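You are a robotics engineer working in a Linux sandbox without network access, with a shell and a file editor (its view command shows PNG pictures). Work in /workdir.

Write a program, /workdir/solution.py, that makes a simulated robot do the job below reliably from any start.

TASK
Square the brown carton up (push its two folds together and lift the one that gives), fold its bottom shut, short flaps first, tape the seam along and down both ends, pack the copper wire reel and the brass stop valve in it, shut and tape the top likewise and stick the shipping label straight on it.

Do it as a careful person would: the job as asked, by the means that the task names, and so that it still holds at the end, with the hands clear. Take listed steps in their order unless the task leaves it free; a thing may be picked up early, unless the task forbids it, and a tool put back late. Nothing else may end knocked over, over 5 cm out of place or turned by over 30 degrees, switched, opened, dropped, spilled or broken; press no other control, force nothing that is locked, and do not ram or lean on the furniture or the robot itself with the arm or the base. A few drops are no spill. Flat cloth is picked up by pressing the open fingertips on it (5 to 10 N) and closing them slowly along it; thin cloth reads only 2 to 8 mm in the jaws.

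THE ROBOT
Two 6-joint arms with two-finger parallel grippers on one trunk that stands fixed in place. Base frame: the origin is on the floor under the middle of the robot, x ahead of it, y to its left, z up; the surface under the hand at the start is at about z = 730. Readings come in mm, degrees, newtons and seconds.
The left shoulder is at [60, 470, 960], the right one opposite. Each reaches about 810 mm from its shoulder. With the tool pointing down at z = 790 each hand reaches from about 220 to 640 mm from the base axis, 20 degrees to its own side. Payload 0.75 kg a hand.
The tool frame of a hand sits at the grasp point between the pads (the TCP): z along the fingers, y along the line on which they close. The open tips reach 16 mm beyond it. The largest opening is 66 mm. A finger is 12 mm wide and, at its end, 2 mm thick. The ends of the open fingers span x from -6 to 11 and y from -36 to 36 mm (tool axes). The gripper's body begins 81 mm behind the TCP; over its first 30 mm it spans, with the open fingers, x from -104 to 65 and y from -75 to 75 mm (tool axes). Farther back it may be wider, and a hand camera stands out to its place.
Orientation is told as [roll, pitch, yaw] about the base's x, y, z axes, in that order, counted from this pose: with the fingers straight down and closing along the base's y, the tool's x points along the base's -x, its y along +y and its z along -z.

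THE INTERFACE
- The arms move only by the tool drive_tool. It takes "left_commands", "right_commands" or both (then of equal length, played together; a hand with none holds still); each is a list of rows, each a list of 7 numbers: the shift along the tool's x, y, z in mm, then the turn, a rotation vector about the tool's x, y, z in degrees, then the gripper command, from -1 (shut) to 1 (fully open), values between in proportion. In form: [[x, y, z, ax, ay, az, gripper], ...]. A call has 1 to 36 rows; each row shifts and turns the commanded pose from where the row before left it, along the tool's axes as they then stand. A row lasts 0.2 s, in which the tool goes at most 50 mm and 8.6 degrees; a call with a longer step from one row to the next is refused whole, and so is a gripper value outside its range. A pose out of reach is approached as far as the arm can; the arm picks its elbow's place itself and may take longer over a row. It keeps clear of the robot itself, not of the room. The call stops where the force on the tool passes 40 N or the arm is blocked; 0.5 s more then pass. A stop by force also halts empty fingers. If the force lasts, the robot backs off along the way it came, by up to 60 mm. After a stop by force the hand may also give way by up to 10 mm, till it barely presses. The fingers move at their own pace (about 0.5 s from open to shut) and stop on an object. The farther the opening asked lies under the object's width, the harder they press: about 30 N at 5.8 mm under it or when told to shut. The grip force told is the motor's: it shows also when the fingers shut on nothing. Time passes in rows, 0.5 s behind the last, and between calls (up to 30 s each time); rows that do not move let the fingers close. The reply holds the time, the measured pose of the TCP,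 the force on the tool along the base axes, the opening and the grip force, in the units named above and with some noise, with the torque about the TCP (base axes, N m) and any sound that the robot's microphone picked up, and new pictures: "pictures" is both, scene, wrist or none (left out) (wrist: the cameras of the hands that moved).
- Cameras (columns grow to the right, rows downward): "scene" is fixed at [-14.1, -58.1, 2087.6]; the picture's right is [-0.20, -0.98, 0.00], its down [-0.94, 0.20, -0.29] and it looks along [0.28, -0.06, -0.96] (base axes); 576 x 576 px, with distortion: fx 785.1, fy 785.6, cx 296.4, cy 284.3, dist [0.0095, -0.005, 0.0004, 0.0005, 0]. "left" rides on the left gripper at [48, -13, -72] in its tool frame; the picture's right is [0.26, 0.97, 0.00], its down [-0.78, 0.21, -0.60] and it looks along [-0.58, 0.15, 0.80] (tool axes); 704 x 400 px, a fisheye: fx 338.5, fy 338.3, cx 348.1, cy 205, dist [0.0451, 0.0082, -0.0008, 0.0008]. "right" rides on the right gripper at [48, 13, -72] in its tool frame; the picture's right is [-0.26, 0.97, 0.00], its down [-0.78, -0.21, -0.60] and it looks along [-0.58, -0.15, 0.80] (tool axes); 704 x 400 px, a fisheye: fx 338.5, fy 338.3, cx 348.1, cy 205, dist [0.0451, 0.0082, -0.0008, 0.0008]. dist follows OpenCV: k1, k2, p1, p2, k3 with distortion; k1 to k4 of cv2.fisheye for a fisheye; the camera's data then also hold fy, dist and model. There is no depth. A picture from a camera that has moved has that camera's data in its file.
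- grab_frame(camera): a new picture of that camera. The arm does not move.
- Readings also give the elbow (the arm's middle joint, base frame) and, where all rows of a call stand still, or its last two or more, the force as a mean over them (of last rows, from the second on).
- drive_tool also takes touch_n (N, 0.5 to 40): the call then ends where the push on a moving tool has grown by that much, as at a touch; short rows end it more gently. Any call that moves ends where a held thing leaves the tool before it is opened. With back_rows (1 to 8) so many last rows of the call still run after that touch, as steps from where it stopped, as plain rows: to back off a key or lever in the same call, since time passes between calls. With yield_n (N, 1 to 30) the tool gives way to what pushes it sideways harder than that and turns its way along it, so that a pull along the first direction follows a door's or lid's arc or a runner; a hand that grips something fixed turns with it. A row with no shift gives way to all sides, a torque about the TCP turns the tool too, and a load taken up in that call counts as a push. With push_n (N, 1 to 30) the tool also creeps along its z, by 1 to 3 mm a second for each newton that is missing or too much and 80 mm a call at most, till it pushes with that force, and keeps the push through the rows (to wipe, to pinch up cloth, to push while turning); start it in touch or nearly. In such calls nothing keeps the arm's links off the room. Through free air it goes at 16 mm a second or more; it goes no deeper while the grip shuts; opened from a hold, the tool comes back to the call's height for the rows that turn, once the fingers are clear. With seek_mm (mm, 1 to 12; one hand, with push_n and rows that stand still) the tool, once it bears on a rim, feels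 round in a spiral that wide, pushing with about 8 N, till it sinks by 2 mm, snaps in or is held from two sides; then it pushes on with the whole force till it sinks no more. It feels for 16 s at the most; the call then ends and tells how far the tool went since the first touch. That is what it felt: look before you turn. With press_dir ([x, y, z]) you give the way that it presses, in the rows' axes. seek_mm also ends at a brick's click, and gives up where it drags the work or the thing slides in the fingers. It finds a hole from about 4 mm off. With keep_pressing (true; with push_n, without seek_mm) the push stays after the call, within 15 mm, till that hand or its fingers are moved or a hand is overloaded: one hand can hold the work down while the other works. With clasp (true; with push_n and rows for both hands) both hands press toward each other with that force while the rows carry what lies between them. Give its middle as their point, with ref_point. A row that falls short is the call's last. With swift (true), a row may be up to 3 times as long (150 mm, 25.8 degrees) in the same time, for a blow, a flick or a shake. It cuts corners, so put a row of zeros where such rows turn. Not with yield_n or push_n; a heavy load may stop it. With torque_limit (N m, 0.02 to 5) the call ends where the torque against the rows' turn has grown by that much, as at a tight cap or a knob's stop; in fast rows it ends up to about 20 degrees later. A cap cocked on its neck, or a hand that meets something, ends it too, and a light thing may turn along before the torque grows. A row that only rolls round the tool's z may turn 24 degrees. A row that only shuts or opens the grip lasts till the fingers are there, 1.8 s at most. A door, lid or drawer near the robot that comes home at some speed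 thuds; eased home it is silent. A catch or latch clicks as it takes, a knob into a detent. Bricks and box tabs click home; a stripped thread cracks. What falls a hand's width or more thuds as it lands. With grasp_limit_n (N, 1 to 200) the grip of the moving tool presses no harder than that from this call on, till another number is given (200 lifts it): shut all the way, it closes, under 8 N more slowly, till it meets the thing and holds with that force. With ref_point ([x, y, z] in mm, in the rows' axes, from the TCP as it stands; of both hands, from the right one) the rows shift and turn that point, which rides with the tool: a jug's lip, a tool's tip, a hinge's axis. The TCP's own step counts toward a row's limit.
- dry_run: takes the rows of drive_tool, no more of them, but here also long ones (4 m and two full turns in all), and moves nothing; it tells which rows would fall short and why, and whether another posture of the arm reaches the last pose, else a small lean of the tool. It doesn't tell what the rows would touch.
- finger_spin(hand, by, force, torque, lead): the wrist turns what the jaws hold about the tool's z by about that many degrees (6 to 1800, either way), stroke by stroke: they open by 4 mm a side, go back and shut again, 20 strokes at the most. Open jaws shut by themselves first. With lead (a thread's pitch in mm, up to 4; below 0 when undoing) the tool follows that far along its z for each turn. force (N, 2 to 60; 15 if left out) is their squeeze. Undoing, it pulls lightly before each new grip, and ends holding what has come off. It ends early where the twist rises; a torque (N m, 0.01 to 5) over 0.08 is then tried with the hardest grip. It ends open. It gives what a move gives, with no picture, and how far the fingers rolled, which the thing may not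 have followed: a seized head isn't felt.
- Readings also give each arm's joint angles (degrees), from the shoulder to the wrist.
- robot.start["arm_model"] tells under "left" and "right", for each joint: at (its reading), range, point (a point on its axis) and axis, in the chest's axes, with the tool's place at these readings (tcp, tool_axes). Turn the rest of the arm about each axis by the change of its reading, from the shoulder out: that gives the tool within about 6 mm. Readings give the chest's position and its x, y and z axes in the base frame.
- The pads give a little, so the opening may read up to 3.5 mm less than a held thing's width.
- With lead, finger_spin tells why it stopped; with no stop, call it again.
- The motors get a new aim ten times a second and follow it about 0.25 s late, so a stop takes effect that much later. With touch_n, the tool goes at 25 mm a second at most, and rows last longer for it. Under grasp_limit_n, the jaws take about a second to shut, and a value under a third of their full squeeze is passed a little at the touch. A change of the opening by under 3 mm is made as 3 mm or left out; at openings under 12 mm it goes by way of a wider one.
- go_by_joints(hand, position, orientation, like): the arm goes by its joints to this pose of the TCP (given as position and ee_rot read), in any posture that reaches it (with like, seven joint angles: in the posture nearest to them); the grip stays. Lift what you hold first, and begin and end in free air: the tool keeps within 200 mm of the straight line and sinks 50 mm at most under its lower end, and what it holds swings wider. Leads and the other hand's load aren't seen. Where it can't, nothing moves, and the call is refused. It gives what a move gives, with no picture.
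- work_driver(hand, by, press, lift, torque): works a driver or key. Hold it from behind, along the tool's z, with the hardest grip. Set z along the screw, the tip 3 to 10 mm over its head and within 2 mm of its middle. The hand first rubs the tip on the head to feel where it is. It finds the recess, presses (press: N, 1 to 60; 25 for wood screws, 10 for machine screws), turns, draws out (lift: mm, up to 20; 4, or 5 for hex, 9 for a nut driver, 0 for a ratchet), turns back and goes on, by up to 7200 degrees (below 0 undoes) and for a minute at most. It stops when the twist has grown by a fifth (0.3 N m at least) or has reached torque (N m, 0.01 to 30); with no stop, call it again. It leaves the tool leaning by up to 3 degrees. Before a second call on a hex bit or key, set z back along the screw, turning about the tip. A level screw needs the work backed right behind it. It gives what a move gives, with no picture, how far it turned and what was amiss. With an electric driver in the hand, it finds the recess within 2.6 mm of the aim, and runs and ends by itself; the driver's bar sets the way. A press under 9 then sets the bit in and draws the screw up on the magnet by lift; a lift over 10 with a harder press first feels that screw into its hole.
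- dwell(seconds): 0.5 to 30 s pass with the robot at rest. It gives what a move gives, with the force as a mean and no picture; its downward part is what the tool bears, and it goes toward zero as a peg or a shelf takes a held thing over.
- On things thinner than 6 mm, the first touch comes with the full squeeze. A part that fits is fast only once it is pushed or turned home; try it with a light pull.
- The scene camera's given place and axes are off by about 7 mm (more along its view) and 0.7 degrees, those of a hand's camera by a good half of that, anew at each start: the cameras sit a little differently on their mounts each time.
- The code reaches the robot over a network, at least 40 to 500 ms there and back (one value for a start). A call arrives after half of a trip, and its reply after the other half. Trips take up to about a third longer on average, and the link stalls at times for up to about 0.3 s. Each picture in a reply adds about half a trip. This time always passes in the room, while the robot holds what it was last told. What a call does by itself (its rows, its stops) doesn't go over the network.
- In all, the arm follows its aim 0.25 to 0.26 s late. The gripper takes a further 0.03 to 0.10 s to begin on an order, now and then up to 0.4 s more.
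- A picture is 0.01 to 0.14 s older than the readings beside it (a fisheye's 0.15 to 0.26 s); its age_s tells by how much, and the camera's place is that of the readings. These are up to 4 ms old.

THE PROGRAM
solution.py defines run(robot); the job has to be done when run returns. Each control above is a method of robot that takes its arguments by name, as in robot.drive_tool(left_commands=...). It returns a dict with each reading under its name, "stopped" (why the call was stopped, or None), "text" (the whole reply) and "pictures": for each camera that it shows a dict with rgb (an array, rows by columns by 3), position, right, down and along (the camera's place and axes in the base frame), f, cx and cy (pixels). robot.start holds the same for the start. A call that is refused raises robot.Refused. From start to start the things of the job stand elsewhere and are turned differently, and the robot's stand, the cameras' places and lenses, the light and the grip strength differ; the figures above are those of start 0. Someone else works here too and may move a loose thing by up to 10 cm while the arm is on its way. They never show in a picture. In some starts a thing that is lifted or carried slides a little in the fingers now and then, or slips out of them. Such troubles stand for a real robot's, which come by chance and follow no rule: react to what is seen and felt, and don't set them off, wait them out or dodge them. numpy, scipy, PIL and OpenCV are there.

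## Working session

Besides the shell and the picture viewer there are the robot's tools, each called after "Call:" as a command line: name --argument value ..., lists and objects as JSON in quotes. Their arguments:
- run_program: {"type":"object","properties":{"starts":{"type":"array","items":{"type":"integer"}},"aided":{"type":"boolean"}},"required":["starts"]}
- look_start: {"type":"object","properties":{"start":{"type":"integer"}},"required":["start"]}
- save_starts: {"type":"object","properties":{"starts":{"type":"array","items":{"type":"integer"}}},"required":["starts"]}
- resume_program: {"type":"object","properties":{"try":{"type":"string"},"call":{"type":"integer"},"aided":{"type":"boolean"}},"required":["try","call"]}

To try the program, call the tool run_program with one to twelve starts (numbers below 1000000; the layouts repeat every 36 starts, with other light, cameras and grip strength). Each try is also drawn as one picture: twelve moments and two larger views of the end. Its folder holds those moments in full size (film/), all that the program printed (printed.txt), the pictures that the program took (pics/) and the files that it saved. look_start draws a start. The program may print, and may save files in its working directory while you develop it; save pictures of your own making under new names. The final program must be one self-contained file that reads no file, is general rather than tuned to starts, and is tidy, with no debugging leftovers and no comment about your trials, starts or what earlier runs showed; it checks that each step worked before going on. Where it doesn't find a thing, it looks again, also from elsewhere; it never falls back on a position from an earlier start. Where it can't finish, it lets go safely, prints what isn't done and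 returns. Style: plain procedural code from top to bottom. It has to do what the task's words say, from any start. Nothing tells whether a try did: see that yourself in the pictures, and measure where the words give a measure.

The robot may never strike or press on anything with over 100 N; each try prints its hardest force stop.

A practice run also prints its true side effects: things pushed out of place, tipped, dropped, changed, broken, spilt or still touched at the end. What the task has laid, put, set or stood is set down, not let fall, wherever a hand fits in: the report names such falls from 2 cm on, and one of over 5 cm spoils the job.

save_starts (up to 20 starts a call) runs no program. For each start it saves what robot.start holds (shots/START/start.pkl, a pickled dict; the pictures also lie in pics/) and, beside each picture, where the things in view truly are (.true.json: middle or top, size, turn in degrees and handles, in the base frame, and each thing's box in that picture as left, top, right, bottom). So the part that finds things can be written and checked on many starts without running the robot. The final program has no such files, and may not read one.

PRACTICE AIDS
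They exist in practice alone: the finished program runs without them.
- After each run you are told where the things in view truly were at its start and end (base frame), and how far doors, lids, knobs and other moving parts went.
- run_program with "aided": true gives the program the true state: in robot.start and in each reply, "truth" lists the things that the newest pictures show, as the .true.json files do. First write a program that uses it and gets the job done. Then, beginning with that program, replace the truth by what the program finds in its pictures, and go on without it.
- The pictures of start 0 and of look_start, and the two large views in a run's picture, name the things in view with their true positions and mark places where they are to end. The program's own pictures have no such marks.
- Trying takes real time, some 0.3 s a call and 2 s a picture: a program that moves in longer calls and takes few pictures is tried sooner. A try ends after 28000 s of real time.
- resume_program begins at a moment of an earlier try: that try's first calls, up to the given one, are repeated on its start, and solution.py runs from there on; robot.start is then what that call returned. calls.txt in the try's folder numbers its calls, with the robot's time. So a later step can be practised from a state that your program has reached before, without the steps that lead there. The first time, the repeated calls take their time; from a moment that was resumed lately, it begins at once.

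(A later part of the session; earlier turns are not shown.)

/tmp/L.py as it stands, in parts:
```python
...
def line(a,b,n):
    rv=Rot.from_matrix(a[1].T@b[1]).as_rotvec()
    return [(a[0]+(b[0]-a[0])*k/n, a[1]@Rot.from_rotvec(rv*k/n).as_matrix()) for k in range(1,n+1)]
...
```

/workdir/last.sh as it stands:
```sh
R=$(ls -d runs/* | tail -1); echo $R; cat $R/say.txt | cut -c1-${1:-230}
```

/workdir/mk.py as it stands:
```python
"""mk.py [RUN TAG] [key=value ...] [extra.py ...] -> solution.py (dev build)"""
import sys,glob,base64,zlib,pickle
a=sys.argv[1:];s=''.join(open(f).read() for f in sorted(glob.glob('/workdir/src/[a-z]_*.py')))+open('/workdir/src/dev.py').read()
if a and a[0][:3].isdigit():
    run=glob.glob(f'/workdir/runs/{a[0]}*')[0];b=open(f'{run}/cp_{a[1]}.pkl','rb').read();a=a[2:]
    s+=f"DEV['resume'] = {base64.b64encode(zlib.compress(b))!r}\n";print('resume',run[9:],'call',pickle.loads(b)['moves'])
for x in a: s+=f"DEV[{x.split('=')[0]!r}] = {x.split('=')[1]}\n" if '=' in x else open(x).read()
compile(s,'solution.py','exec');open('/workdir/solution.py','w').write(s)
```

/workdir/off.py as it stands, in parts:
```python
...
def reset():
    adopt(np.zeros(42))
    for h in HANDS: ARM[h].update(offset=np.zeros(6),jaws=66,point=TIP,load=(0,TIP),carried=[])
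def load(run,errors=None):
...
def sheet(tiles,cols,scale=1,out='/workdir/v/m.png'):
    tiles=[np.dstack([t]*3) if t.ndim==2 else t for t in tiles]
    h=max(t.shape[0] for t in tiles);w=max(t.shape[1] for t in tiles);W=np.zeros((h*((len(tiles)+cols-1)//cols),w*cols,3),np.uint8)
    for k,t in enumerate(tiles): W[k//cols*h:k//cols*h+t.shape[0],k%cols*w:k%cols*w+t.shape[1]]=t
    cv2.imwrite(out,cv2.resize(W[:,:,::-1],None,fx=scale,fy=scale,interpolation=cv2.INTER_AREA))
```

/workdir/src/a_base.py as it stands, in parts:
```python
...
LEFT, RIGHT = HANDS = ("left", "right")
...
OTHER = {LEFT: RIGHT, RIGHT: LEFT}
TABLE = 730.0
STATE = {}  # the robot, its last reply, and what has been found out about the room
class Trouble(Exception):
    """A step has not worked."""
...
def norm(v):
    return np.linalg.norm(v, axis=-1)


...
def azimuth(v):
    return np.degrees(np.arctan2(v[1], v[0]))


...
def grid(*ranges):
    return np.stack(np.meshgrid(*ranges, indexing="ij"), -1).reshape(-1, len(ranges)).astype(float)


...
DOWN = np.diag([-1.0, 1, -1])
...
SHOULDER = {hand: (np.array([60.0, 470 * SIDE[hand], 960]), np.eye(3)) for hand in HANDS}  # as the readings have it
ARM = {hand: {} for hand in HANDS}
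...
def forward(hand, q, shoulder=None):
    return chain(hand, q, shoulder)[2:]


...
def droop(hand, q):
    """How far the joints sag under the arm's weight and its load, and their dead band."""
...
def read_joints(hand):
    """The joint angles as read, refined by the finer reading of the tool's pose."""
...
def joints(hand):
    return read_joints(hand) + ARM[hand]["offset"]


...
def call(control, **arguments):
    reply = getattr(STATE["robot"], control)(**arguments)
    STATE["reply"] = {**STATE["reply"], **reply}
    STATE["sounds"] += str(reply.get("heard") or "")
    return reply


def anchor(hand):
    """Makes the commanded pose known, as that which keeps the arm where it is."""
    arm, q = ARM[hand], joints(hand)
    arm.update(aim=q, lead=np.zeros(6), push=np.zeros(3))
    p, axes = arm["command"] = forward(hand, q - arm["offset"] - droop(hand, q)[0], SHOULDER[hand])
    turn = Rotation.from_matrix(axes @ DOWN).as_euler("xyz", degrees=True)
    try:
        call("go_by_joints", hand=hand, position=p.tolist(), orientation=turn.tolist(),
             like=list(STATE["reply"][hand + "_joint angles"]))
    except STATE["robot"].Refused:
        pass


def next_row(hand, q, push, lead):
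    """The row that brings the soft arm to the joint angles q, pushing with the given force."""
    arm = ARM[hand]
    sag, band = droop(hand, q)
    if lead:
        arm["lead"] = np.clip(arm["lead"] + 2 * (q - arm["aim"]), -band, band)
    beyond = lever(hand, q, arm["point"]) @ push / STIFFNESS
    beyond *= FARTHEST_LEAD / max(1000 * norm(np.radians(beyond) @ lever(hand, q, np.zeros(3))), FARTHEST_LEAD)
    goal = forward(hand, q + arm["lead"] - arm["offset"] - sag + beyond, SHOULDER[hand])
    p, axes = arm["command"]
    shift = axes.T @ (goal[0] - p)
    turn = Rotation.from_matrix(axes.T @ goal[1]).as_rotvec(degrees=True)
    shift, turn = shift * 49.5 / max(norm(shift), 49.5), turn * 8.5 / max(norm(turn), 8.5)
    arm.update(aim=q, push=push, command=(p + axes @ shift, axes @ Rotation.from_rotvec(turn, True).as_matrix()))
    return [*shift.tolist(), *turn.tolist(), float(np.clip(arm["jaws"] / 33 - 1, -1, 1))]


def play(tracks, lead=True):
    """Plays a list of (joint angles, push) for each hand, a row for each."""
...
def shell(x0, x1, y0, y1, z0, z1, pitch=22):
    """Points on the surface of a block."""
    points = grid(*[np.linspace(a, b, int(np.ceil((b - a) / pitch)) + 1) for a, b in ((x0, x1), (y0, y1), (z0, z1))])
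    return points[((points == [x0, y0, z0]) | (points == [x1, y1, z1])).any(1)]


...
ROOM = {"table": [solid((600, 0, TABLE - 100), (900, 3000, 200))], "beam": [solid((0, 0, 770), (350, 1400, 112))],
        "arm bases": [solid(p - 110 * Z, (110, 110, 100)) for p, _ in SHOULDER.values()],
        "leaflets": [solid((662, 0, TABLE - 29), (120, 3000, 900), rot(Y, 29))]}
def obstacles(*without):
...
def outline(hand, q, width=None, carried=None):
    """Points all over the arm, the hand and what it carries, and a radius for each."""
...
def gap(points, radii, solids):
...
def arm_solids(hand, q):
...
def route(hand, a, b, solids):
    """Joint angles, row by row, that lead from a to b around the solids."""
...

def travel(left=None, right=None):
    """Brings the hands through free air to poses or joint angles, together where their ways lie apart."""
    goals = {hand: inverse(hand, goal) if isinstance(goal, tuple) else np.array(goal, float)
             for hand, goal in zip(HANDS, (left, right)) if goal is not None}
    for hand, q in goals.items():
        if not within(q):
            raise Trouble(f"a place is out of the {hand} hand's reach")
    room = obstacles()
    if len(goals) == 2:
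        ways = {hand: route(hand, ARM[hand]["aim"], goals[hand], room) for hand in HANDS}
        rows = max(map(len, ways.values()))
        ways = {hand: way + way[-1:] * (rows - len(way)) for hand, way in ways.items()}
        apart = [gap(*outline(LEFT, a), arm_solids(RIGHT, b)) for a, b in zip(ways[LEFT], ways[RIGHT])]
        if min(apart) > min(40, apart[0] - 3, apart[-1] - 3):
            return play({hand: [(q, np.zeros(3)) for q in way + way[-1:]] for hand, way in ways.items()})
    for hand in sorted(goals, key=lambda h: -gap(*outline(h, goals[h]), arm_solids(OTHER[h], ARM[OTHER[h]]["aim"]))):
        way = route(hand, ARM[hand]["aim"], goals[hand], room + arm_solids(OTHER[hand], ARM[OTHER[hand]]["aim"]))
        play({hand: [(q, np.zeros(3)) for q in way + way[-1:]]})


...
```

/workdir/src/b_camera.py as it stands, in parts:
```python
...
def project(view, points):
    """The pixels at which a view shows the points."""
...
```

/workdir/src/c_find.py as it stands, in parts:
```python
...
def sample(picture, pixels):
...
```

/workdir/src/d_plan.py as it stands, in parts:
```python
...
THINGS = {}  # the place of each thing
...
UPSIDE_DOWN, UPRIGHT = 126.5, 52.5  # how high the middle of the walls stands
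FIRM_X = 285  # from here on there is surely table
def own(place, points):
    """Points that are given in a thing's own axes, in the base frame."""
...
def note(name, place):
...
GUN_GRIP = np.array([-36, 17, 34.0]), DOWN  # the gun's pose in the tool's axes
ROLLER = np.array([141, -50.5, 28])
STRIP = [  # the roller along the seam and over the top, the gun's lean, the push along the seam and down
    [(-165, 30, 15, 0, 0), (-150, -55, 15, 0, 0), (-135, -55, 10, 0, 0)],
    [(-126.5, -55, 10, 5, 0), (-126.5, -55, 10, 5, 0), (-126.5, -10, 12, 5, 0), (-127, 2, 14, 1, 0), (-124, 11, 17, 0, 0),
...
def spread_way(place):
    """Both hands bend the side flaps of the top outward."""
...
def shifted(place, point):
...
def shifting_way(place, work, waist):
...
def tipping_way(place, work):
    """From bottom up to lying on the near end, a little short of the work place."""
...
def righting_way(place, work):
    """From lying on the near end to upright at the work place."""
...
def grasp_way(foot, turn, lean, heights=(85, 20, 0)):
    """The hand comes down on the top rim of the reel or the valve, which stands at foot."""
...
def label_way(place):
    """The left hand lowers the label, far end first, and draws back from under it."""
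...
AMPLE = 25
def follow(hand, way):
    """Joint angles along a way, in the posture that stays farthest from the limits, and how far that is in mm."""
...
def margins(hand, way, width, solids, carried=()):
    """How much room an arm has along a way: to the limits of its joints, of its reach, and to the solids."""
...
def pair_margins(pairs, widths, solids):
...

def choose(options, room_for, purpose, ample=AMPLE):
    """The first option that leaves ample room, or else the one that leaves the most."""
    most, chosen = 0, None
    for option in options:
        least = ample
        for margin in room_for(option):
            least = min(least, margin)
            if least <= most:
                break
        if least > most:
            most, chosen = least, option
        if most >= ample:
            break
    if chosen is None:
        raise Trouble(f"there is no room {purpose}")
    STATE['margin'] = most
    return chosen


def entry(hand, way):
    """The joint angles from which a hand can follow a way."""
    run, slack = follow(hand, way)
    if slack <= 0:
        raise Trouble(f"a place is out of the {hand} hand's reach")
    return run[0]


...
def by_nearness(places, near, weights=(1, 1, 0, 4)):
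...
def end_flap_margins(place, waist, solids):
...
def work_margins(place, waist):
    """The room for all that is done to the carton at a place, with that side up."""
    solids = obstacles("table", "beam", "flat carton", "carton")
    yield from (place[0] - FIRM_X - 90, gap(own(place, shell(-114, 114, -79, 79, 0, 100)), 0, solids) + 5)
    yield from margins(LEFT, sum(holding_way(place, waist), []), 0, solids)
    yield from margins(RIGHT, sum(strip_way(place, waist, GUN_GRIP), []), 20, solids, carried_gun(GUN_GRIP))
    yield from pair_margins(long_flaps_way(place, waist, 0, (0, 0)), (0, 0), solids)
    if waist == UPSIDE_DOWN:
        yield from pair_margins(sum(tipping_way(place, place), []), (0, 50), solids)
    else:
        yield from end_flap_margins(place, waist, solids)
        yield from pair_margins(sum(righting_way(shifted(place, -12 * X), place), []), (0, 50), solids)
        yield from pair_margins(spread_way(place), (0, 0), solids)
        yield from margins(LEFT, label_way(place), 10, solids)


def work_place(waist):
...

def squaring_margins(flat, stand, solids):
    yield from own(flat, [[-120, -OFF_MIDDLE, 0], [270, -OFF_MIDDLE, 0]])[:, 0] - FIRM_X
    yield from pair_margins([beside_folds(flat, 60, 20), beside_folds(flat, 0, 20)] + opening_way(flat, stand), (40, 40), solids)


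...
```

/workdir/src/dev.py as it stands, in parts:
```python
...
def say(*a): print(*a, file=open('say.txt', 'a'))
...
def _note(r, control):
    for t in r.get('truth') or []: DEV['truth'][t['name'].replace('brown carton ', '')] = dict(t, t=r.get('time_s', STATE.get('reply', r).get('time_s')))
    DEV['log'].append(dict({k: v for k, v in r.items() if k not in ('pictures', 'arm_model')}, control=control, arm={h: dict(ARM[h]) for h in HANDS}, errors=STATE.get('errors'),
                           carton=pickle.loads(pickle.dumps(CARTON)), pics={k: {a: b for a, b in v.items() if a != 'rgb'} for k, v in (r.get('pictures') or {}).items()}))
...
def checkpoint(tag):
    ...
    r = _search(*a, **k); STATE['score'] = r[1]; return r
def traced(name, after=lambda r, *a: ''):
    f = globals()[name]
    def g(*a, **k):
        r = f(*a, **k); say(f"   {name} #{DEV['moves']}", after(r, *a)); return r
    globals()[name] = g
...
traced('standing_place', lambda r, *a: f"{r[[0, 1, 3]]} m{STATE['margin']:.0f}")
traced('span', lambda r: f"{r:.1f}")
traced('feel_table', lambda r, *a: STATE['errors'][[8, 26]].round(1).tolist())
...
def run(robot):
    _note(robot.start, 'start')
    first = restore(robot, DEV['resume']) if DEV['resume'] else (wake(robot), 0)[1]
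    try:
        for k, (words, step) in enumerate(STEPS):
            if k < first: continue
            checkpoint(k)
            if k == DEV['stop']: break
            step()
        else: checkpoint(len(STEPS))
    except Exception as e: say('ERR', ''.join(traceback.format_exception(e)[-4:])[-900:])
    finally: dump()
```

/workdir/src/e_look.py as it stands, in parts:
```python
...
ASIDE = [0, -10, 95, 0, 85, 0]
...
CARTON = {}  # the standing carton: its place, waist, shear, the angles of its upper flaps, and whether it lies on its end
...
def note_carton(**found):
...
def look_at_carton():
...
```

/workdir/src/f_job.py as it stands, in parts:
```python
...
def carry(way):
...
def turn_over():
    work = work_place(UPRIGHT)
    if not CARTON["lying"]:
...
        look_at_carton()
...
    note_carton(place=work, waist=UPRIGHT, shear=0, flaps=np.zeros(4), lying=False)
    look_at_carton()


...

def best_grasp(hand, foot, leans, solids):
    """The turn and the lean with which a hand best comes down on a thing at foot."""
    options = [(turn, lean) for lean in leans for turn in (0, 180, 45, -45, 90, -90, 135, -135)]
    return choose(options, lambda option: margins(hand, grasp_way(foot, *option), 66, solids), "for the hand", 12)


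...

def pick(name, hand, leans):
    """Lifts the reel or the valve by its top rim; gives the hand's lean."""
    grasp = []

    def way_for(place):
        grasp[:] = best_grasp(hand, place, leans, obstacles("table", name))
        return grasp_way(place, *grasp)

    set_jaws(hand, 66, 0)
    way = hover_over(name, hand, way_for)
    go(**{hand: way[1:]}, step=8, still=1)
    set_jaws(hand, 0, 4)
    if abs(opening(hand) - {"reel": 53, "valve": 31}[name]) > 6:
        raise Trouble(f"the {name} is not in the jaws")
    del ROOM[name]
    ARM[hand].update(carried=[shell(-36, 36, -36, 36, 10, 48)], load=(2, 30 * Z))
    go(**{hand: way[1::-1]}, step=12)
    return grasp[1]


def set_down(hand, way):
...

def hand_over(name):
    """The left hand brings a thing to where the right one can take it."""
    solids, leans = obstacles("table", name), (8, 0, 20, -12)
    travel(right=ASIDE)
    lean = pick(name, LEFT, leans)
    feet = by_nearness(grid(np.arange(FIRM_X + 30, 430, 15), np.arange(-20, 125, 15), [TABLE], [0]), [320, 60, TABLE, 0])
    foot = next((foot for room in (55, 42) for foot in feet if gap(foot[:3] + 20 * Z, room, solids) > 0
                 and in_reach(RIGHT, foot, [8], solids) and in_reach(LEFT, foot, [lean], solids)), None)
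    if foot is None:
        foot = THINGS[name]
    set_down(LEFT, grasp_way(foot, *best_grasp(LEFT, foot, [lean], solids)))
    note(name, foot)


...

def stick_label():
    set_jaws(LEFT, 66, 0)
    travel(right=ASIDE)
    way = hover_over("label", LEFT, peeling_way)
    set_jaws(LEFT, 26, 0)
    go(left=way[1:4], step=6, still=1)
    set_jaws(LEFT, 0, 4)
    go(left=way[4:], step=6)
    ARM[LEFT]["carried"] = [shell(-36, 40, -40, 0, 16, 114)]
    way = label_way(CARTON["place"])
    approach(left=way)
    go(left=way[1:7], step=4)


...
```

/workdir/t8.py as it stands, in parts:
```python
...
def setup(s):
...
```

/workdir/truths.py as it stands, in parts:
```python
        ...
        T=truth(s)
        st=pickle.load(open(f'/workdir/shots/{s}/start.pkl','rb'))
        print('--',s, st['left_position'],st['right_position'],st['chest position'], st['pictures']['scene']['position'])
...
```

Call:
resume_program --try "runs/061_start1" --call 133 --aided true

```text
start 1: the program ran to its end; ended at 408 s after 17 calls; force stops 0; side effects: none; picture: runs/062_start1/film.png
truly, at the start (base frame, mm): brown carton middle [470.0, 20.0, 732.0], turned -90.0 degrees; copper wire reel middle [317.0, 237.0, 749.0], turned 128.0 degrees; brown carton inside top [425.0, 20.0, 808.0], turned -90.0 degrees; brass stop valve middle [433.0, 316.0, 750.0], turned -51.0 degrees; shipping label middle [565.0, 255.0, 805.0], turned -90.0 degrees; brown carton front bottom flap middle [381.0, 20.0, 732.0], turned to 0.0 degrees (shut 90.0, open 0.0); brown carton left bottom flap middle [385.0, 55.0, 738.0], turned to 0.0 degrees (shut 90.0, open 0.0); brown carton back bottom flap middle [381.0, -130.0, 741.0], turned to 0.0 degrees (shut 90.0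, open 0.0); brown carton left wall middle [470.0, 55.0, 738.0], turned to 2.0 degrees (shut 90.0, open 0.0); brown carton back wall middle [470.0, -130.0, 741.0], turned to 178.0 degrees (shut 90.0, open 0.0); terminal block middle [407.0, 433.0, 748.0], turned -90.0 degrees; terminal cover middle [531.0, 436.0, 751.0], turned -90.0 degrees; brown carton left top flap middle [555.0, 55.0, 738.0], turned to 0.0 degrees (shut 90.0, open 0.0); brown carton front top flap middle [559.0, 20.0, 732.0], turned to 0.0 degrees (shut 90.0, open 0.0); shaft cap middle [469.0, 475.0, 746.0], turned -90.0 degrees; label feeder middle [591.0, 255.0, 767.0], turned -90.0 degrees
truly, at the end (base frame, mm): brown carton middle [405.0, -32.0, 782.0], turned 0.0 degrees; copper wire reel middle [317.0, 237.0, 749.0], turned 128.0 degrees; brown carton inside top [405.0, -108.0, 738.0], turned 0.0 degrees; brass stop valve middle [433.0, 316.0, 750.0], turned -51.0 degrees; shipping label middle [565.0, 255.0, 805.0], turned -90.0 degrees; brown carton back top flap middle [405.0, -185.0, 871.0], turned to 1.2 degrees (shut 90.0, open 0.0); brown carton left top flap middle [293.0, -109.0, 867.0], turned to 0.0 degrees (shut 90.0, open 0.0); brown carton right top flap middle [516.0, -108.0, 867.0], turned to 0.8 degrees (shut 90.0, open 0.0); red tape gun middle [495.0, -355.0, 759.0], turned 5.0 degrees; brown carton front top flap middle [405.0, -32.0, 871.0], turned to 0.9 degrees (shut 90.0, open 0.0); brown carton back wall middle [405.0, -185.0, 782.0], turned to 90.0 degrees (shut 90.0, open 0.0); brown carton right wall middle [517.0, -108.0, 782.0], turned to 90.0 degrees (shut 90.0, open 0.0); brown carton left wall middle [293.0, -109.0, 782.0], turned to 90.0 degrees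 (shut 90.0, open 0.0); brown carton right bottom flap middle [478.0, -108.0, 736.0], turned to 89.9 degrees (shut 90.0, open 0.0); brown carton back bottom flap middle [405.0, -147.0, 732.0], turned to 90.2 degrees (shut 90.0, open 0.0); brown carton left bottom flap middle [331.0, -109.0, 736.0], turned to 89.9 degrees (shut 90.0, open 0.0)
truly, parts that move: brown carton front bottom flap turns from 90 (shut) to 0 (open) degrees: 0 at the start, -1.5 to 90.7 on the way, 90.3 at the end; brown carton left bottom flap turns from 90 (shut) to 0 (open) degrees: 0 at the start, 0 to 147.7 on the way, 89.9 at the end; brown carton back bottom flap turns from 90 (shut) to 0 (open) degrees: 0 at the start, 0 to 90.7 on the way, 90.2 at the end; brown carton left wall turns from 90 (shut) to 0 (open) degrees: 2 at the start, 2 to 135 on the way, 90 at the end; brown carton back wall turns from 90 (shut) to 0 (open) degrees: 178 at the start, 45 to 178 on the way, 90 at the end; brown carton left top flap turns from 90 (shut) to 0 (open) degrees: 0 at the start, 0 to 0 on the way, 0 at the end; brown carton front top flap turns from 90 (shut) to 0 (open) degrees: 0 at the start, -0.2 to 7.5 on the way, 0.9 at the end; brown carton back top flap turns from 90 (shut) to 0 (open) degrees: 0 at the start, -0.4 to 3.9 on the way, 1.2 at the end
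```

```bash
cd /workdir; ./last.sh 220
```

```text
runs/062_start1
== 5 call 133 t348.3
   work_place #133 [ 400. -110.    0.] m25
   carry #138 w 0.0 49.7
   expected [388.0, -110.0] yaw 0.0 sh -0 fl [90. 90. 90. 90.] 
   true     [392.0, -109.0] yaw 0.0 sh 0 fl [90. 90. 90. 90.] z114
   carry #147 w 0.0 49.7
   #148 t406.3   REACH time_s: 406.3
left_position: [271.7, -15.9, 985.8]
left_ee_rot: [-32.3, -45.7, -84.6]
left_force: [-4.4, 5.1, 0.8]
left_ft_torque: [-0.06, -0.04, 0.13]
left_gripper_width: 65.5
left_gripper_force: 0.0
ERR   File "solution.py", line 1180, in look_at
    travel(**goals)
    ~~~~~~^^^^^^^^^
  File "solution.py", line 391, in travel
    return play({hand: [(q, np.zeros(3)) for q in way + way[-1:]] for hand, way in ways.items()})
  File "solution.py", line 227, in play
    raise Trouble(f"a move was cut short ({cause})")
<run_path>.Trouble: a move was cut short (out of reach)
```

```bash
cd /workdir; python3 - <<'E'
exec(open('off.py').read())
D=pickle.load(open('runs/062_start1/log.pkl','rb'))
for r in D['log'][-5:]:
    if r['control']=='grab_frame':continue
    print(r['control'],r['time_s'],r['left_joint angles'],r['arm']['left']['aim'],r['right_joint angles'],r['arm']['right']['aim']);print('   ',[l for l in r['text'].split('\n') if 'reach' in l])
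E
```

```text
drive_tool 397.4 [45.4, 42.6, 0.0, 104.0, 120.9, 53.1, -152.1] [  45.3   42.6  104.   122.3   53.5 -151.1] [14.8, 33.2, 0.0, 130.6, -81.2, -72.1, 19.6] [ 14.1  33.6 130.4 -80.7 -71.7  16.5]
    []
drive_tool 401.8 [41.4, 39.4, 0.0, 111.3, 118.9, 57.1, -154.8] [  41.1   39.1  111.   120.    57.2 -153.4] [7.1, 31.5, 0.0, 132.8, -88.6, -74.1, 19.1] [  6.5  32.2 132.1 -88.  -73.8  16.4]
    []
drive_tool 406.3 [49.2, 26.3, 0.0, 82.9, 57.7, 68.5, -71.1] [56.6 37.6 45.5  7.5 86.5 -3.4] [24.0, 10.4, 0.0, 120.2, -52.1, -0.2, 18.4] [ 42.2  -0.4 102.9   8.4  67.6  -7.7]
    ["right hand out of reach, approached as far as the arm can: row 14 (row 14: the arm can't take that pose from this posture; short by 4.0 mm and 2.0 degrees)"]
go_by_joints 407.1 [49.2, 26.3, 0.0, 82.9, 57.5, 68.6, -71.1] [ 49.   26.   83.   58.9  68.6 -69.7] [24.0, 10.4, 0.0, 120.2, -51.6, -0.2, 18.2] [ 42.2  -0.4 102.9   8.4  67.6  -7.7]
    []
go_by_joints 408.0 [49.2, 26.3, 0.0, 82.9, 57.5, 68.6, -71.1] [ 49.   26.   83.   58.9  68.6 -69.7] [24.0, 10.4, 0.0, 120.1, -50.7, -0.3, 17.2] [ 23.7  10.2 120.2 -50.7   0.3  16. ]
    []
```

```bash
cd /workdir; python3 - <<'E'
p='src/a_base.py';s=open(p).read()
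a=s.index("def anchor(hand):");b=s.index("def next_row")
s=s[:a]+'''def by_joints(hand, q):
    """Sends an arm to the joint angles q by its joints; tells whether it went."""
    arm = ARM[hand]
    read = q - arm["offset"] - droop(hand, q)[0]
    p, axes = forward(hand, read, SHOULDER[hand])
    try:
        call("go_by_joints", hand=hand, position=p.tolist(), like=np.insert(read, 2, 0).tolist(),
             orientation=Rotation.from_matrix(axes @ DOWN).as_euler("xyz", degrees=True).tolist())
    except STATE["robot"].Refused:
        return False
    arm.update(aim=q, lead=np.zeros(6), push=np.zeros(3), command=(p, axes))
    return True


def anchor(hand):
    """Makes the commanded pose known, as that which keeps the arm where it is."""
    if not by_joints(hand, joints(hand)):
        ARM[hand].update(aim=joints(hand), lead=np.zeros(6), push=np.zeros(3),
                         command=forward(hand, read_joints(hand), SHOULDER[hand]))


'''+s[b:]
s=s.replace('''def travel(left=None, right=None):''','''def sweep(ways):
    """Plays ways of joint angles. Where a wrist is nearly straight, rows would lose the posture: joints take over."""
    bent = np.all([np.abs(way)[:, 4] > 9 for way in ways.values()], 0)
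    for part in np.split(np.arange(len(bent)), np.flatnonzero(np.diff(bent)) + 1):
        if bent[part[0]]:
            play({hand: [(way[k], np.zeros(3)) for k in [*part, part[-1]]] for hand, way in ways.items()})
        elif not all(by_joints(hand, way[min(part[-1] + 1, len(way) - 1)]) for hand, way in ways.items()):
            raise Trouble("a wrist cannot turn over")


def travel(left=None, right=None):''')
s=s.replace('''            return play({hand: [(q, np.zeros(3)) for q in way + way[-1:]] for hand, way in ways.items()})''','''            return sweep(ways)''')
s=s.replace('''        way = route(hand, ARM[hand]["aim"], goals[hand], room + arm_solids(OTHER[hand], ARM[OTHER[hand]]["aim"]))
        play({hand: [(q, np.zeros(3)) for q in way + way[-1:]]})''','''        sweep({hand: route(hand, ARM[hand]["aim"], goals[hand], room + arm_solids(OTHER[hand], ARM[OTHER[hand]]["aim"]))})''')
open(p,'w').write(s)
E
python3 mk.py 061 5 stop=10
```

```text
resume runs/061_start1 call 133
```

Call:
resume_program --try "runs/061_start1" --call 133 --aided true

```text
start 1: the program ran to its end; ended at 479 s after 47 calls; force stops 0; side effects: none; picture: runs/063_start1/film.png
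truly, at the start (base frame, mm): brown carton middle [470.0, 20.0, 732.0], turned -90.0 degrees; copper wire reel middle [317.0, 237.0, 749.0], turned 128.0 degrees; brown carton inside top [425.0, 20.0, 808.0], turned -90.0 degrees; brass stop valve middle [433.0, 316.0, 750.0], turned -51.0 degrees; shipping label middle [565.0, 255.0, 805.0], turned -90.0 degrees; brown carton front bottom flap middle [381.0, 20.0, 732.0], turned to 0.0 degrees (shut 90.0, open 0.0); brown carton left bottom flap middle [385.0, 55.0, 738.0], turned to 0.0 degrees (shut 90.0, open 0.0); brown carton back bottom flap middle [381.0, -130.0, 741.0], turned to 0.0 degrees (shut 90.0, open 0.0); brown carton left wall middle [470.0, 55.0, 738.0], turned to 2.0 degrees (shut 90.0, open 0.0); brown carton back wall middle [470.0, -130.0, 741.0], turned to 178.0 degrees (shut 90.0, open 0.0); terminal block middle [407.0, 433.0, 748.0], turned -90.0 degrees; terminal cover middle [531.0, 436.0, 751.0], turned -90.0 degrees; brown carton left top flap middle [555.0, 55.0, 738.0], turned to 0.0 degrees (shut 90.0, open 0.0); brown carton front top flap middle [559.0, 20.0, 732.0], turned to 0.0 degrees (shut 90.0, open 0.0); shaft cap middle [469.0, 475.0, 746.0], turned -90.0 degrees; label feeder middle [591.0, 255.0, 767.0], turned -90.0 degrees
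truly, at the end (base frame, mm): brown carton middle [403.0, -33.0, 782.0], turned 0.0 degrees; copper wire reel middle [313.0, 57.0, 749.0], turned -97.0 degrees; brown carton inside top [403.0, -109.0, 738.0], turned 0.0 degrees; brass stop valve middle [433.0, 316.0, 750.0], turned -51.0 degrees; shipping label middle [565.0, 255.0, 805.0], turned -90.0 degrees; terminal block middle [407.0, 433.0, 748.0], turned -90.0 degrees; thumb nut middle [407.0, 530.0, 747.0], turned 90.0 degrees; shaft cap middle [469.0, 475.0, 746.0], turned -90.0 degrees; brown carton back top flap middle [403.0, -204.0, 867.0], turned to -27.5 degrees (shut 90.0, open 0.0); thumb nut middle [469.0, 530.0, 747.0], turned 90.0 degrees; ball bearing middle [407.0, 585.0, 745.0], turned -90.0 degrees; terminal cover middle [531.0, 436.0, 751.0], turned -90.0 degrees; ball bearing middle [469.0, 585.0, 745.0], turned -90.0 degrees; thumb nut middle [531.0, 530.0, 747.0], turned 90.0 degrees; motor parts board middle [500.0, 502.0, 735.0], turned -90.0 degrees; backing plate middle [395.0, -581.0, 749.0], turned -90.0 degrees
truly, parts that move: brown carton front bottom flap turns from 90 (shut) to 0 (open) degrees: 0 at the start, 0 to 90.3 on the way, 90.2 at the end; brown carton left bottom flap turns from 90 (shut) to 0 (open) degrees: 0 at the start, 0 to 90.1 on the way, 89.9 at the end; brown carton back bottom flap turns from 90 (shut) to 0 (open) degrees: 0 at the start, 0 to 90.3 on the way, 90.1 at the end; brown carton left wall turns from 90 (shut) to 0 (open) degrees: 2 at the start, 2 to 90 on the way, 90 at the end; brown carton back wall turns from 90 (shut) to 0 (open) degrees: 178 at the start, 90 to 178 on the way, 90 at the end; brown carton left top flap turns from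 90 (shut) to 0 (open) degrees: 0 at the start, 0 to 0 on the way, 0 at the end; brown carton front top flap turns from 90 (shut) to 0 (open) degrees: 0 at the start, -50.5 to 1.5 on the way, -25.3 at the end; brown carton right bottom flap turns from 90 (shut) to 0 (open) degrees: 90 at the start, 89.9 to 90 on the way, 89.9 at the end
```

```bash
cd /workdir; ./last.sh 220
```

```text
runs/063_start1
== 5 call 133 t348.3
   work_place #133 [ 400. -110.    0.] m25
   carry #138 w 0.0 49.7
   expected [388.0, -110.0] yaw 0.0 sh -0 fl [90. 90. 90. 90.] 
   true     [391.0, -109.0] yaw 0.0 sh 0 fl [90. 90. 90. 90.] z114
   carry #150 w 0.0 49.7
   expected [400.0, -110.0] yaw 0.0 sh 0 fl [0. 0. 0. 0.] 
   true     [404.0, -109.0] yaw 0.0 sh 0 fl [1. 0. 1. 1.] z52
== 6 call 157 t416.4
   expected [404.0, -109.0] yaw 0.0 sh 0 fl [  1.   0. -30. -30.] 
   true     [403.0, -109.5] yaw 0.0 sh 0 fl [  1.   0. -25. -28.] z52
== 7 call 166 t438.7
   spot reel [316. 237.  18.] err [-0.5, -0.4, 70.0] sc 0.71
   pick #174 w 53.0 66.0
   set_down #179 w 66.0 66.0
ERR   File "solution.py", line 1089, in approach
    travel(*[way and entry(hand, way) for hand, way in zip(HANDS, (left, right))])
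    ~~~~~~^^^^^^^^^^^^^^^^^^^^^^^^^^^^^^^^^^^^^^^^^^^^^^^^^^^^^^^^^^^^^^^^^^^^^^^^
  File "solution.py", line 411, in travel
    sweep({hand: route(hand, ARM[hand]["aim"], goals[hand], room + arm_solids(OTHER[hand], ARM[OTHER[hand]]["aim"]))})
                 ~~~~~^^^^^^^^^^^^^^^^^^^^^^^^^^^^^^^^^^^^^^^^^^^^^^^^^^^^^^^^^^^^^^^^^^^^^^^^^^^^^^^^^^^^^^^^^^^^^^
  File "solution.py", line 382, in route
    raise Trouble(f"there is no free way for the {hand} hand")
<run_path>.Trouble: there is no free way for the right hand
```

```bash
cd /workdir; python3 - <<'E'
p='src/dev.py';s=open(p).read()
s=s.replace("    except Exception as e: say('ERR', ''.join(traceback.format_exception(e)[-4:])[-900:])","    except Exception as e: say('ERR', repr(e), [(f.name, f.lineno) for f in traceback.extract_tb(e.__traceback__)][1:]); checkpoint('err')")
open(p,'w').write(s)
E
cat >> off.py <<'E'
def state(run,tag):
    d=pickle.load(open(glob.glob(f'/workdir/runs/{run}*')[0]+f'/cp_{tag}.pkl','rb'));STATE.update(d['STATE'])
    for k,v in(('ARM',ARM),('ROOM',ROOM),('THINGS',THINGS),('CARTON',CARTON)): v.clear();v.update(d[k])
    return d
E
python3 - <<'E'
exec(open('off.py').read())
state('063',7);D=pickle.load(open('runs/063_start1/log.pkl','rb'))
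for h in HANDS: ARM[h].update(D['log'][-1]['arm'][h])
note('reel',np.array([315,55,730,0.]))
g=best_grasp(RIGHT,THINGS['reel'],[8],obstacles('table','reel'));print(g,STATE['margin'])
w=grasp_way(THINGS['reel'],*g);b=entry(RIGHT,w);a=ARM[RIGHT]['aim'];print(a,b,ARM[LEFT]['aim'])
for q in np.linspace(a,b,8):
    print(q,forward(RIGHT,q)[0],{n:round(gap(*outline(RIGHT,q),s)) for n,s in {**ROOM,'arm':arm_solids(LEFT,ARM[LEFT]['aim'])}.items() if gap(*outline(RIGHT,q),s)<60})
E
```

```text
(135, 8) 0.894548514387111
[  0. -10.  95.   0.  85.   0.] [ 67.1  65.1  19.6  -7.4  98.3 -68.8] [  0. -10.  95.   0.  85.   0.]
[  0. -10.  95.   0.  85.   0.] [ 400.4 -471.6 1094.3] {}
[ 9.6  0.7 84.2 -1.1 86.9 -9.8] [ 446.  -410.1 1087. ] {}
[ 19.2  11.4  73.5  -2.1  88.8 -19.7] [ 477.1 -334.4 1069.5] {}
[ 28.8  22.2  62.7  -3.2  90.7 -29.5] [ 488.9 -249.  1042.4] {}
[ 38.3  32.9  51.9  -4.2  92.6 -39.3] [ 478.1 -160.  1006.6] {'arm bases': 55}
[ 47.9  43.6  41.2  -5.3  94.5 -49.2] [443.7 -74.5 963.4] {'arm bases': 48, 'carton': 55}
[ 57.5  54.3  30.4  -6.4  96.4 -59. ] [387.1   0.4 914.3] {'arm bases': 40, 'carton': 5}
[ 67.1  65.1  19.6  -7.4  98.3 -68.8] [312.   58.  861.1] {'arm bases': 31, 'carton': 9}
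```

```bash
cd /workdir; export OMP_NUM_THREADS=1 OPENBLAS_NUM_THREADS=1; python3 - <<'E'
p='src/d_plan.py';s=open(p).read()
a=s.index("def choose(");b=s.index("def entry(")
s=s[:a]+'''def roomiest(options, room_for, ample):
    """The first option that leaves ample room, or else the one that leaves the most; and how much that is."""
    most, chosen = 0, None
    for option in options:
        least = ample
        for margin in room_for(option):
            least = min(least, margin)
            if least <= most:
                break
        if least > most:
            most, chosen = least, option
        if most >= ample:
            break
    return chosen, most


def choose(options, room_for, purpose, ample=AMPLE):
    chosen, _ = roomiest(options, room_for, ample)
    if chosen is None:
        raise Trouble(f"there is no room {purpose}")
    return chosen


'''+s[b:]
s=s.replace('''    else:
        yield from end_flap_margins(place, waist, solids)
        yield from pair_margins(sum(righting_way(shifted(place, -12 * X), place), []), (0, 50), solids)
        yield from pair_margins(spread_way(place), (0, 0), solids)
        yield from margins(LEFT, label_way(place), 10, solids)
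''','''    else:
        yield from margins(LEFT, label_way(place), 10, solids)
''')
s=s.replace('''def squaring_margins(''','''def packing_place(start):
    """Where the carton is to stand open, far enough from the things for a hand to get at them."""
    solids = obstacles("table", "beam", "carton")

    def room_for(place):
        yield gap(own(place, shell(-145, 114, -79, 79, 0, 100)), 0, solids) + 5
        yield from pair_margins(spread_way(place), (0, 0), solids)
        yield from pair_margins(sum(righting_way(shifted(place, -10 * X), place), []), (0, 50), solids)
        yield from pair_margins(sum(tipping_way(start, place), []), (0, 50), solids)
        yield from end_flap_margins(place, UPRIGHT, solids)

    places = grid(np.arange(FIRM_X + 115, 450, 15), np.arange(-210, -60, 10), [TABLE], [0])
    wish = [FIRM_X + 115, min(-130, THINGS["reel"][1] - 210, THINGS["valve"][1] - 210), TABLE, 0]
    return choose(by_nearness(places, wish), room_for, "to pack the carton", 16)


def best_grasp(hand, foot, leans, solids):
    """The turn and the lean with which a hand best comes down on a thing at foot, and the room that it has."""
    bearing = azimuth(foot[:3] - SHOULDER[hand][0])
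    options = [(bearing + s * turn, lean) for lean in leans for turn in range(0, 170, 24) for s in (1, -1)[:1 + (turn > 0)]]
    return roomiest(options, lambda option: margins(hand, grasp_way(foot, *option), 66, solids), 15)


def relay_place(name, lean):
    """Where the left hand, with this lean, can set a thing down for the right one to take it."""
    solids = obstacles("table", name)

    def room_for(foot):
        yield gap(foot[:3] + 20 * Z, 38, solids)
        yield best_grasp(RIGHT, foot, LEANS[RIGHT], solids)[1]
        yield best_grasp(LEFT, foot, [lean], solids)[1]

    feet = grid(np.arange(FIRM_X + 30, 430, 15), np.arange(-40, 130, 12), [TABLE], [0])
    return choose(by_nearness(feet, [FIRM_X + 30, CARTON["place"][1] + 190, TABLE, 0]), room_for, "to pass a thing on", 13)


def squaring_margins(''')
s=s.replace("ROLLER = np.array([141, -50.5, 28])\n","ROLLER = np.array([141, -50.5, 28])\nLEANS = {LEFT: (0, -10, -20, 10, 20), RIGHT: (0, -10, -20)}  # for the reel and the valve\n")
open(p,'w').write(s)
p='src/f_job.py';s=open(p).read()
s=s.replace('''    work = work_place(UPRIGHT)
    if not CARTON["lying"]:
        carry(tipping_way(CARTON["place"], work))
        note_carton(place=shifted(work, -12 * X), lying=True)
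        look_at_carton()
    carry(righting_way(CARTON["place"], work))
    note_carton(place=work,''','''    goal = packing_place(CARTON["place"])
    if not CARTON["lying"]:
        carry(tipping_way(CARTON["place"], goal))
        note_carton(place=shifted(goal, -10 * X), lying=True)
        look_at_carton()
    carry(righting_way(CARTON["place"], goal))
    note_carton(place=goal,''')
a=s.index("def best_grasp(");b=s.index("def pick(")
s=s[:a]+s[b:]
s=s.replace('''def pick(name, hand, leans):''','''def pick(name, hand):''').replace('''        grasp[:] = best_grasp(hand, place, leans, obstacles("table", name))
        return grasp_way(place, *grasp)
''','''        grasp[:] = best_grasp(hand, place, LEANS[hand], obstacles("table", name))[0] or ()
        if not grasp:
            raise Trouble(f"the {hand} hand cannot get at the {name}")
        return grasp_way(place, *grasp)
''')
a=s.index("def hand_over(");b=s.index("def stick_label")
s=s[:a]+'''def pass_on(name):
    """The left hand brings a thing to where the right one can take it."""
    travel(right=ASIDE)
    lean = pick(name, LEFT)
    foot = relay_place(name, lean)
    set_down(LEFT, grasp_way(foot, *best_grasp(LEFT, foot, [lean], obstacles("table"))[0]))
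    note(name, foot)


def pack():
    for name in sorted(("reel", "valve"), key=lambda name: norm(THINGS[name][:3] - SHOULDER[RIGHT][0])):
        if best_grasp(RIGHT, THINGS[name], LEANS[RIGHT], obstacles("table", name))[1] < 10:
            pass_on(name)
        travel(left=ASIDE)
        pick(name, RIGHT)
        place, x = CARTON["place"], {"reel": 32, "valve": -32}[name]
        set_down(RIGHT, grasp_way(own(place, [x, 0, 8]), place[3] + 180 * (x > 0), 0, (205, 20, 0)))
    look_at_carton()


'''+s[b:]
open(p,'w').write(s)
p='src/dev.py';s=open(p).read()
s=s.replace("def traced(name","_roomiest = roomiest\ndef roomiest(*a):\n    r = _roomiest(*a); STATE['margin'] = r[1]; return r\ndef traced(name")
s=s.replace("traced('span'","traced('packing_place', lambda r, *a: f\"{r[[0, 1, 3]]} m{STATE['margin']:.0f}\")\ntraced('relay_place', lambda r, *a: f\"{r[[0, 1, 3]]} m{STATE['margin']:.0f}\")\ntraced('span'")
open(p,'w').write(s)
p='off.py';s=open(p).read()
s+='''_roomiest=roomiest
def roomiest(*a):
    r=_roomiest(*a);STATE['margin']=r[1];return r
'''
open(p,'w').write(s)
E
cat > t11.py <<'E'
exec(open('t8.py').read().split('if __name__')[0])
np.set_printoptions(precision=0)
for s in map(int,sys.argv[1:]):
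    setup(s);t0=time.time();o=f'{s:2}';del ROOM['flat carton'];ROOM.pop('carton',0)
    try:
        W=work_place(UPSIDE_DOWN);P=packing_place(W);o+=f" P{P[:2]} m{STATE['margin']:.0f}"
        note_carton(place=P,waist=UPRIGHT,shear=0,flaps=np.array([0,0,-26.,-26]),lying=False)
        for name in sorted(("reel", "valve"), key=lambda name: norm(THINGS[name][:3] - SHOULDER[RIGHT][0])):
            g,m=best_grasp(RIGHT,THINGS[name],LEANS[RIGHT],obstacles('table',name));o+=f" | {name}{THINGS[name][:2]}"
            if m<10:
                g,m=best_grasp(LEFT,THINGS[name],LEANS[LEFT],obstacles('table',name));o+=f" L{g and g[1]} m{m:.0f}"
                f=relay_place(name,g[1]);o+=f" ->{f[:2]} m{STATE['margin']:.0f}";note(name,f)
                g,m=best_grasp(RIGHT,THINGS[name],LEANS[RIGHT],obstacles('table',name))
            o+=f" R{g[1]} m{m:.0f}";del ROOM[name]
        o+=f" | work m{min(work_margins(P,UPRIGHT)):.0f}";W=work_place(UPRIGHT);o+=f" {W[[0,1,3]]} m{STATE['margin']:.0f}"
        o+=f" shift m{min(pair_margins(sum(shifting_way(P,W,UPRIGHT),[]),(0,50),obstacles('table','carton'))):.0f}"
    except Exception as e: o+=f' {e}'
    print(o,f"{time.time()-t0:.0f}s",flush=True)
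E
(python3 t11.py $(seq 0 17) > /tmp/a.txt &  python3 t11.py $(seq 18 35) > /tmp/b.txt; wait); cat /tmp/a.txt /tmp/b.txt
python3 - <<'E'
exec(open('off.py').read());reset()
for y in(-210,-130,-90):
  P=np.array([400,y,730,0.]);note_carton(place=P,waist=UPRIGHT,shear=0,flaps=np.array([0,0,-26.,-26]),lying=False)
  for x in(32,-32):
    w=grasp_way(own(P,[x,0,8]),180*(x>0),0,(205,20,0));print(y,x,np.array(list(margins(RIGHT,w,66,ROOM['carton']))),follow(RIGHT,w)[0][-1])
E
```

```text
 0 P[ 400. -130.] m16 | valve[411.   3.] L20 m1 ->[390.  80.] m13 R-20 m13 | reel[310. 127.] R-20 m15 | work m14 [ 400. -110.    0.] m25 shift m4 5s
 1 P[ 400. -130.] m16 | reel[317. 237.] L0 m15 ->[315.  68.] m13 R-10 m15 | valve[433. 316.] L0 m15 ->[315.  68.] m13 R-10 m15 | work m14 [ 400. -110.    0.] m25 shift m20 1s
 2 P[ 400. -130.] m16 | reel[370. 153.] L0 m15 ->[315.  68.] m13 R-10 m15 | valve[316. 252.] L0 m15 ->[315.  68.] m13 R-10 m15 | work m14 [ 400. -110.    0.] m25 shift m26 1s
 3 P[ 400. -130.] m16 | reel[346. 140.] L0 m15 ->[315.  68.] m13 R-10 m15 | valve[481.  74.] L-20 m15 ->[315.  68.] m13 R-10 m15 | work m14 [ 400. -110.    0.] m25 shift m29 1s
 4 P[ 400. -130.] m16 | valve[384.  50.] L10 m15 ->[315.  68.] m13 R-10 m15 | reel[314. 155.] L0 m15 ->[315.  68.] m13 R-10 m15 | work m14 [ 400. -110.    0.] m25 shift m2 1s
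 5 P[ 430. -110.] m16 | reel[313.  93.] R-20 m14 | valve[496. 127.] L20 m5 ->[315.  68.] m13 R-20 m15 | work m10 [ 400. -110.    0.] m25 shift m10 1s
 6 P[ 400. -130.] m16 | valve[399.  22.] L20 m14 ->[315.  68.] m13 R-10 m15 | reel[311. 153.] L0 m15 ->[315.  68.] m13 R-10 m15 | work m14 [ 400. -110.    0.] m25 shift m2 1s
 7 P[ 400. -130.] m16 | valve[290. 126.] R-20 m15 | reel[379. 207.] L0 m15 ->[315.  68.] m13 R-10 m15 | work m14 [ 400. -110.    0.] m25 shift m35 1s
 8 P[415. -70.] m16 | valve[327.  80.] L20 m15 ->[345. 128.] m5 R-20 m5 | reel[417.  96.] L20 m15 ->[345. 128.] m5 R-20 m5 | work m23 [ 400. -110.    0.] m25 shift m2 3s
 9 P[ 400. -130.] m16 | valve[396. 148.] L0 m15 ->[315.  68.] m13 R-10 m15 | reel[426. 228.] L0 m15 ->[315.  68.] m13 R-10 m15 | work m14 [ 400. -110.    0.] m25 shift m30 1s
10 P[ 445. -100.] m16 | reel[317.  79.] L0 m15 ->[315.  92.] m13 R-10 m13 | valve[340. 173.] L0 m15 ->[315.  92.] m13 R-10 m13 | work m-3 [ 400. -110.    0.] m25 shift m13 2s
11 P[ 415. -120.] m16 | reel[292.  78.] R-10 m15 | valve[477.  59.] L10 m13 ->[315.  68.] m13 R-20 m14 | work m23 [ 400. -110.    0.] m25 shift m12 1s
12 P[400. -90.] m16 | valve[311. 241.] L0 m15 ->[315. 128.] m13 R-20 m15 | reel[316. 343.] L0 m15 ->[315. 128.] m13 R-20 m15 | work m25 [ 400. -110.    0.] m25 shift m1 9s
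13 P[ 400. -130.] m16 | reel[331. 189.] L0 m15 ->[315.  68.] m13 R-10 m15 | valve[443. 182.] L0 m15 ->[315.  68.] m13 R-10 m15 | work m14 [ 400. -110.    0.] m25 shift m16 1s
14 P[ 430. -110.] m16 | valve[315.  93.] R-20 m14 | reel[420. 150.] L-10 m15 ->[315.  92.] m13 R-10 m14 | work m10 [ 400. -110.    0.] m25 shift m9 1s
15 P[ 445. -100.] m16 | valve[330.  86.] L0 m15 ->[315.  92.] m13 R-10 m13 | reel[297. 229.] L0 m15 ->[315.  92.] m13 R-10 m13 | work m-3 [ 400. -110.    0.] m25 shift m9 1s
16 P[400. -80.] m16 | valve[282.  25.] LNone m0 'NoneType' object is not subscriptable 2s
17 P[430. -90.] m16 | valve[321.  79.] L10 m15 ->[315. 128.] m13 R-20 m15 | reel[327. 241.] L0 m15 ->[315. 128.] m13 R-20 m15 | work m10 [ 400. -110.    0.] m25 shift m10 2s
18 P[ 400. -130.] m16 | valve[273.  56.] R0 m15 | reel[368. 197.] L0 m15 ->[315.  68.] m13 R-10 m15 | work m14 [ 400. -110.    0.] m25 shift m11 1s
19 P[ 445. -100.] m14 | valve[324.  62.] R-20 m13 | reel[348. 133.] L0 m15 ->[315.  92.] m13 R-10 m13 | work m-3 [ 400. -110.    0.] m25 shift m2 2s
20 P[ 400. -100.] m16 | valve[360. 265.] L0 m15 ->[315.  92.] m13 R-10 m13 | reel[453. 223.] L0 m15 ->[315.  92.] m13 R-10 m13 | work m25 [ 400. -110.    0.] m25 shift m-13 5s
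21 P[ 400. -150.] m8 | valve[312. -28.] L10 m1 ->[315.  44.] m13 R0 m15 | reel[377. 134.] L0 m15 ->[315.  44.] m13 R0 m15 | work m-3 [ 400. -110.    0.] m25 shift m-1 2s
22 P[ 400. -130.] m16 | valve[343. 160.] L0 m15 ->[315.  68.] m13 R-10 m15 | reel[315. 284.] L0 m15 ->[315.  68.] m13 R-10 m15 | work m14 [ 400. -110.    0.] m25 shift m22 1s
23 P[ 415. -120.] m7 | reel[310.  20.] L20 m12 ->[315.  68.] m13 R-20 m14 | valve[511. 145.] L0 m15 ->[315.  68.] m13 R-20 m14 | work m18 [ 400. -140.   -5.] m25 shift m-3 4s
24 P[ 400. -130.] m12 | reel[287.  64.] R0 m15 | valve[366. 101.] R-20 m15 | work m14 [ 400. -110.    0.] m25 shift m-1 2s
25 P[ 400. -130.] m16 | reel[310.  -6.] LNone m0 'NoneType' object is not subscriptable 2s
26 P[ 400. -130.] m16 | reel[484. 192.] L0 m15 ->[315.  68.] m13 R-10 m15 | valve[427. 304.] L0 m15 ->[315.  68.] m13 R-10 m15 | work m14 [ 400. -110.    0.] m25 shift m23 1s
27 P[ 400. -140.] m15 | valve[350. 100.] R-20 m15 | reel[326. 229.] L0 m15 ->[315.  44.] m13 R0 m15 | work m-0 [ 400. -110.    0.] m25 shift m4 2s
28 P[ 400. -110.] m16 | valve[405. 161.] L0 m15 ->[315.  92.] m13 R-10 m14 | reel[290. 250.] L0 m15 ->[315.  92.] m13 R-10 m14 | work m25 [ 400. -110.    0.] m25 shift m7 2s
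29 P[ 400. -130.] m16 | valve[350. 123.] L0 m15 ->[315.  68.] m13 R-10 m15 | reel[314. 221.] L0 m15 ->[315.  68.] m13 R-10 m15 | work m14 [ 400. -110.    0.] m25 shift m14 1s
30 P[ 400. -130.] m16 | valve[269. 129.] R-20 m15 | reel[347. 145.] L0 m15 ->[315.  68.] m13 R-10 m15 | work m14 [ 400. -110.    0.] m25 shift m12 1s
31 P[ 400. -130.] m16 | reel[345. 151.] L0 m15 ->[315.  68.] m13 R-10 m15 | valve[452.  94.] L0 m15 ->[315.  68.] m13 R-10 m15 | work m14 [ 400. -110.    0.] m25 shift m37 1s
32 P[ 400. -140.] m10 | valve[344.  86.] R-20 m15 | reel[470.  30.] L10 m15 ->[315.  44.] m13 R0 m15 | work m-0 [ 400. -110.    0.] m25 shift m8 2s
33 P[ 400. -130.] m16 | valve[399. 126.] L0 m15 ->[315.  68.] m13 R-10 m15 | reel[369. 243.] L0 m15 ->[315.  68.] m13 R-10 m15 | work m14 [ 400. -110.    0.] m25 shift m13 1s
34 P[ 415. -130.] m13 | reel[307.  87.] R-10 m15 | valve[536.   9.] L20 m1 ->[315.  56.] m13 R-20 m13 | work m10 [ 400. -110.    0.] m25 shift m-7 3s
35 P[ 400. -130.] m16 | valve[286. 129.] R-20 m15 | reel[299. 242.] L0 m15 ->[315.  68.] m13 R-10 m15 | work m14 [ 400. -110.    0.] m25 shift m0 1s
-210 32 [96.9 60.  99.4 15.   9.6] [  35.1   34.5   94.6    0.    51.  -144.9]
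-210 -32 [138.8  60.   99.4  15.    9.6] [ 40.   27.8 107.3   0.   44.8  40. ]
-130 32 [51.6 60.  99.4 15.   9.6] [  42.6   42.4   79.1    0.    58.5 -137.4]
-130 -32 [89.8 60.  99.4 15.   9.6] [47.6 35.6 92.3  0.  52.1 47.6]
-90 32 [26.1 60.  99.4 15.   9.6] [  45.8   47.5   68.9    0.    63.5 -134.2]
-90 -32 [62.5 60.  99.4 15.   9.6] [50.8 40.4 83.1  0.  56.6 50.8]
```

```bash
cd /workdir; export OMP_NUM_THREADS=1; cat > t12.py <<'E'
exec(open('off.py').read())
tiles=[]
for s in map(int,sys.argv[1:]):
    st=pickle.load(open(f'shots/{s}/start.pkl','rb'));p=st['pictures']['scene']
    v=dict(p,pose=(np.array(p['position']),np.column_stack([p['right'],p['down'],p['along']])))
    xs=np.arange(720,130,-2.5);ys=np.arange(700,-700,-2.5);P=np.dstack([*np.meshgrid(xs,ys,indexing='ij'),np.full((len(xs),len(ys)),730.)])
    t=sample(p['rgb'],project(v,P)).copy()
    for y in range(-600,700,200): cv2.line(t,(int((700-y)/2.5),0),(int((700-y)/2.5),8),(0,0,255));cv2.putText(t,str(y),(int((700-y)/2.5)-10,20),0,.35,(0,0,255))
    for x in(285,400,600): cv2.line(t,(0,int((720-x)/2.5)),(14,int((720-x)/2.5)),(0,0,255))
    cv2.putText(t,str(s),(5,228),0,.6,(255,0,255),2);tiles.append(t)
sheet(tiles,2)
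E
python3 t12.py 0 16 21 25 34 23 8 5
```

```text
(no output)
```

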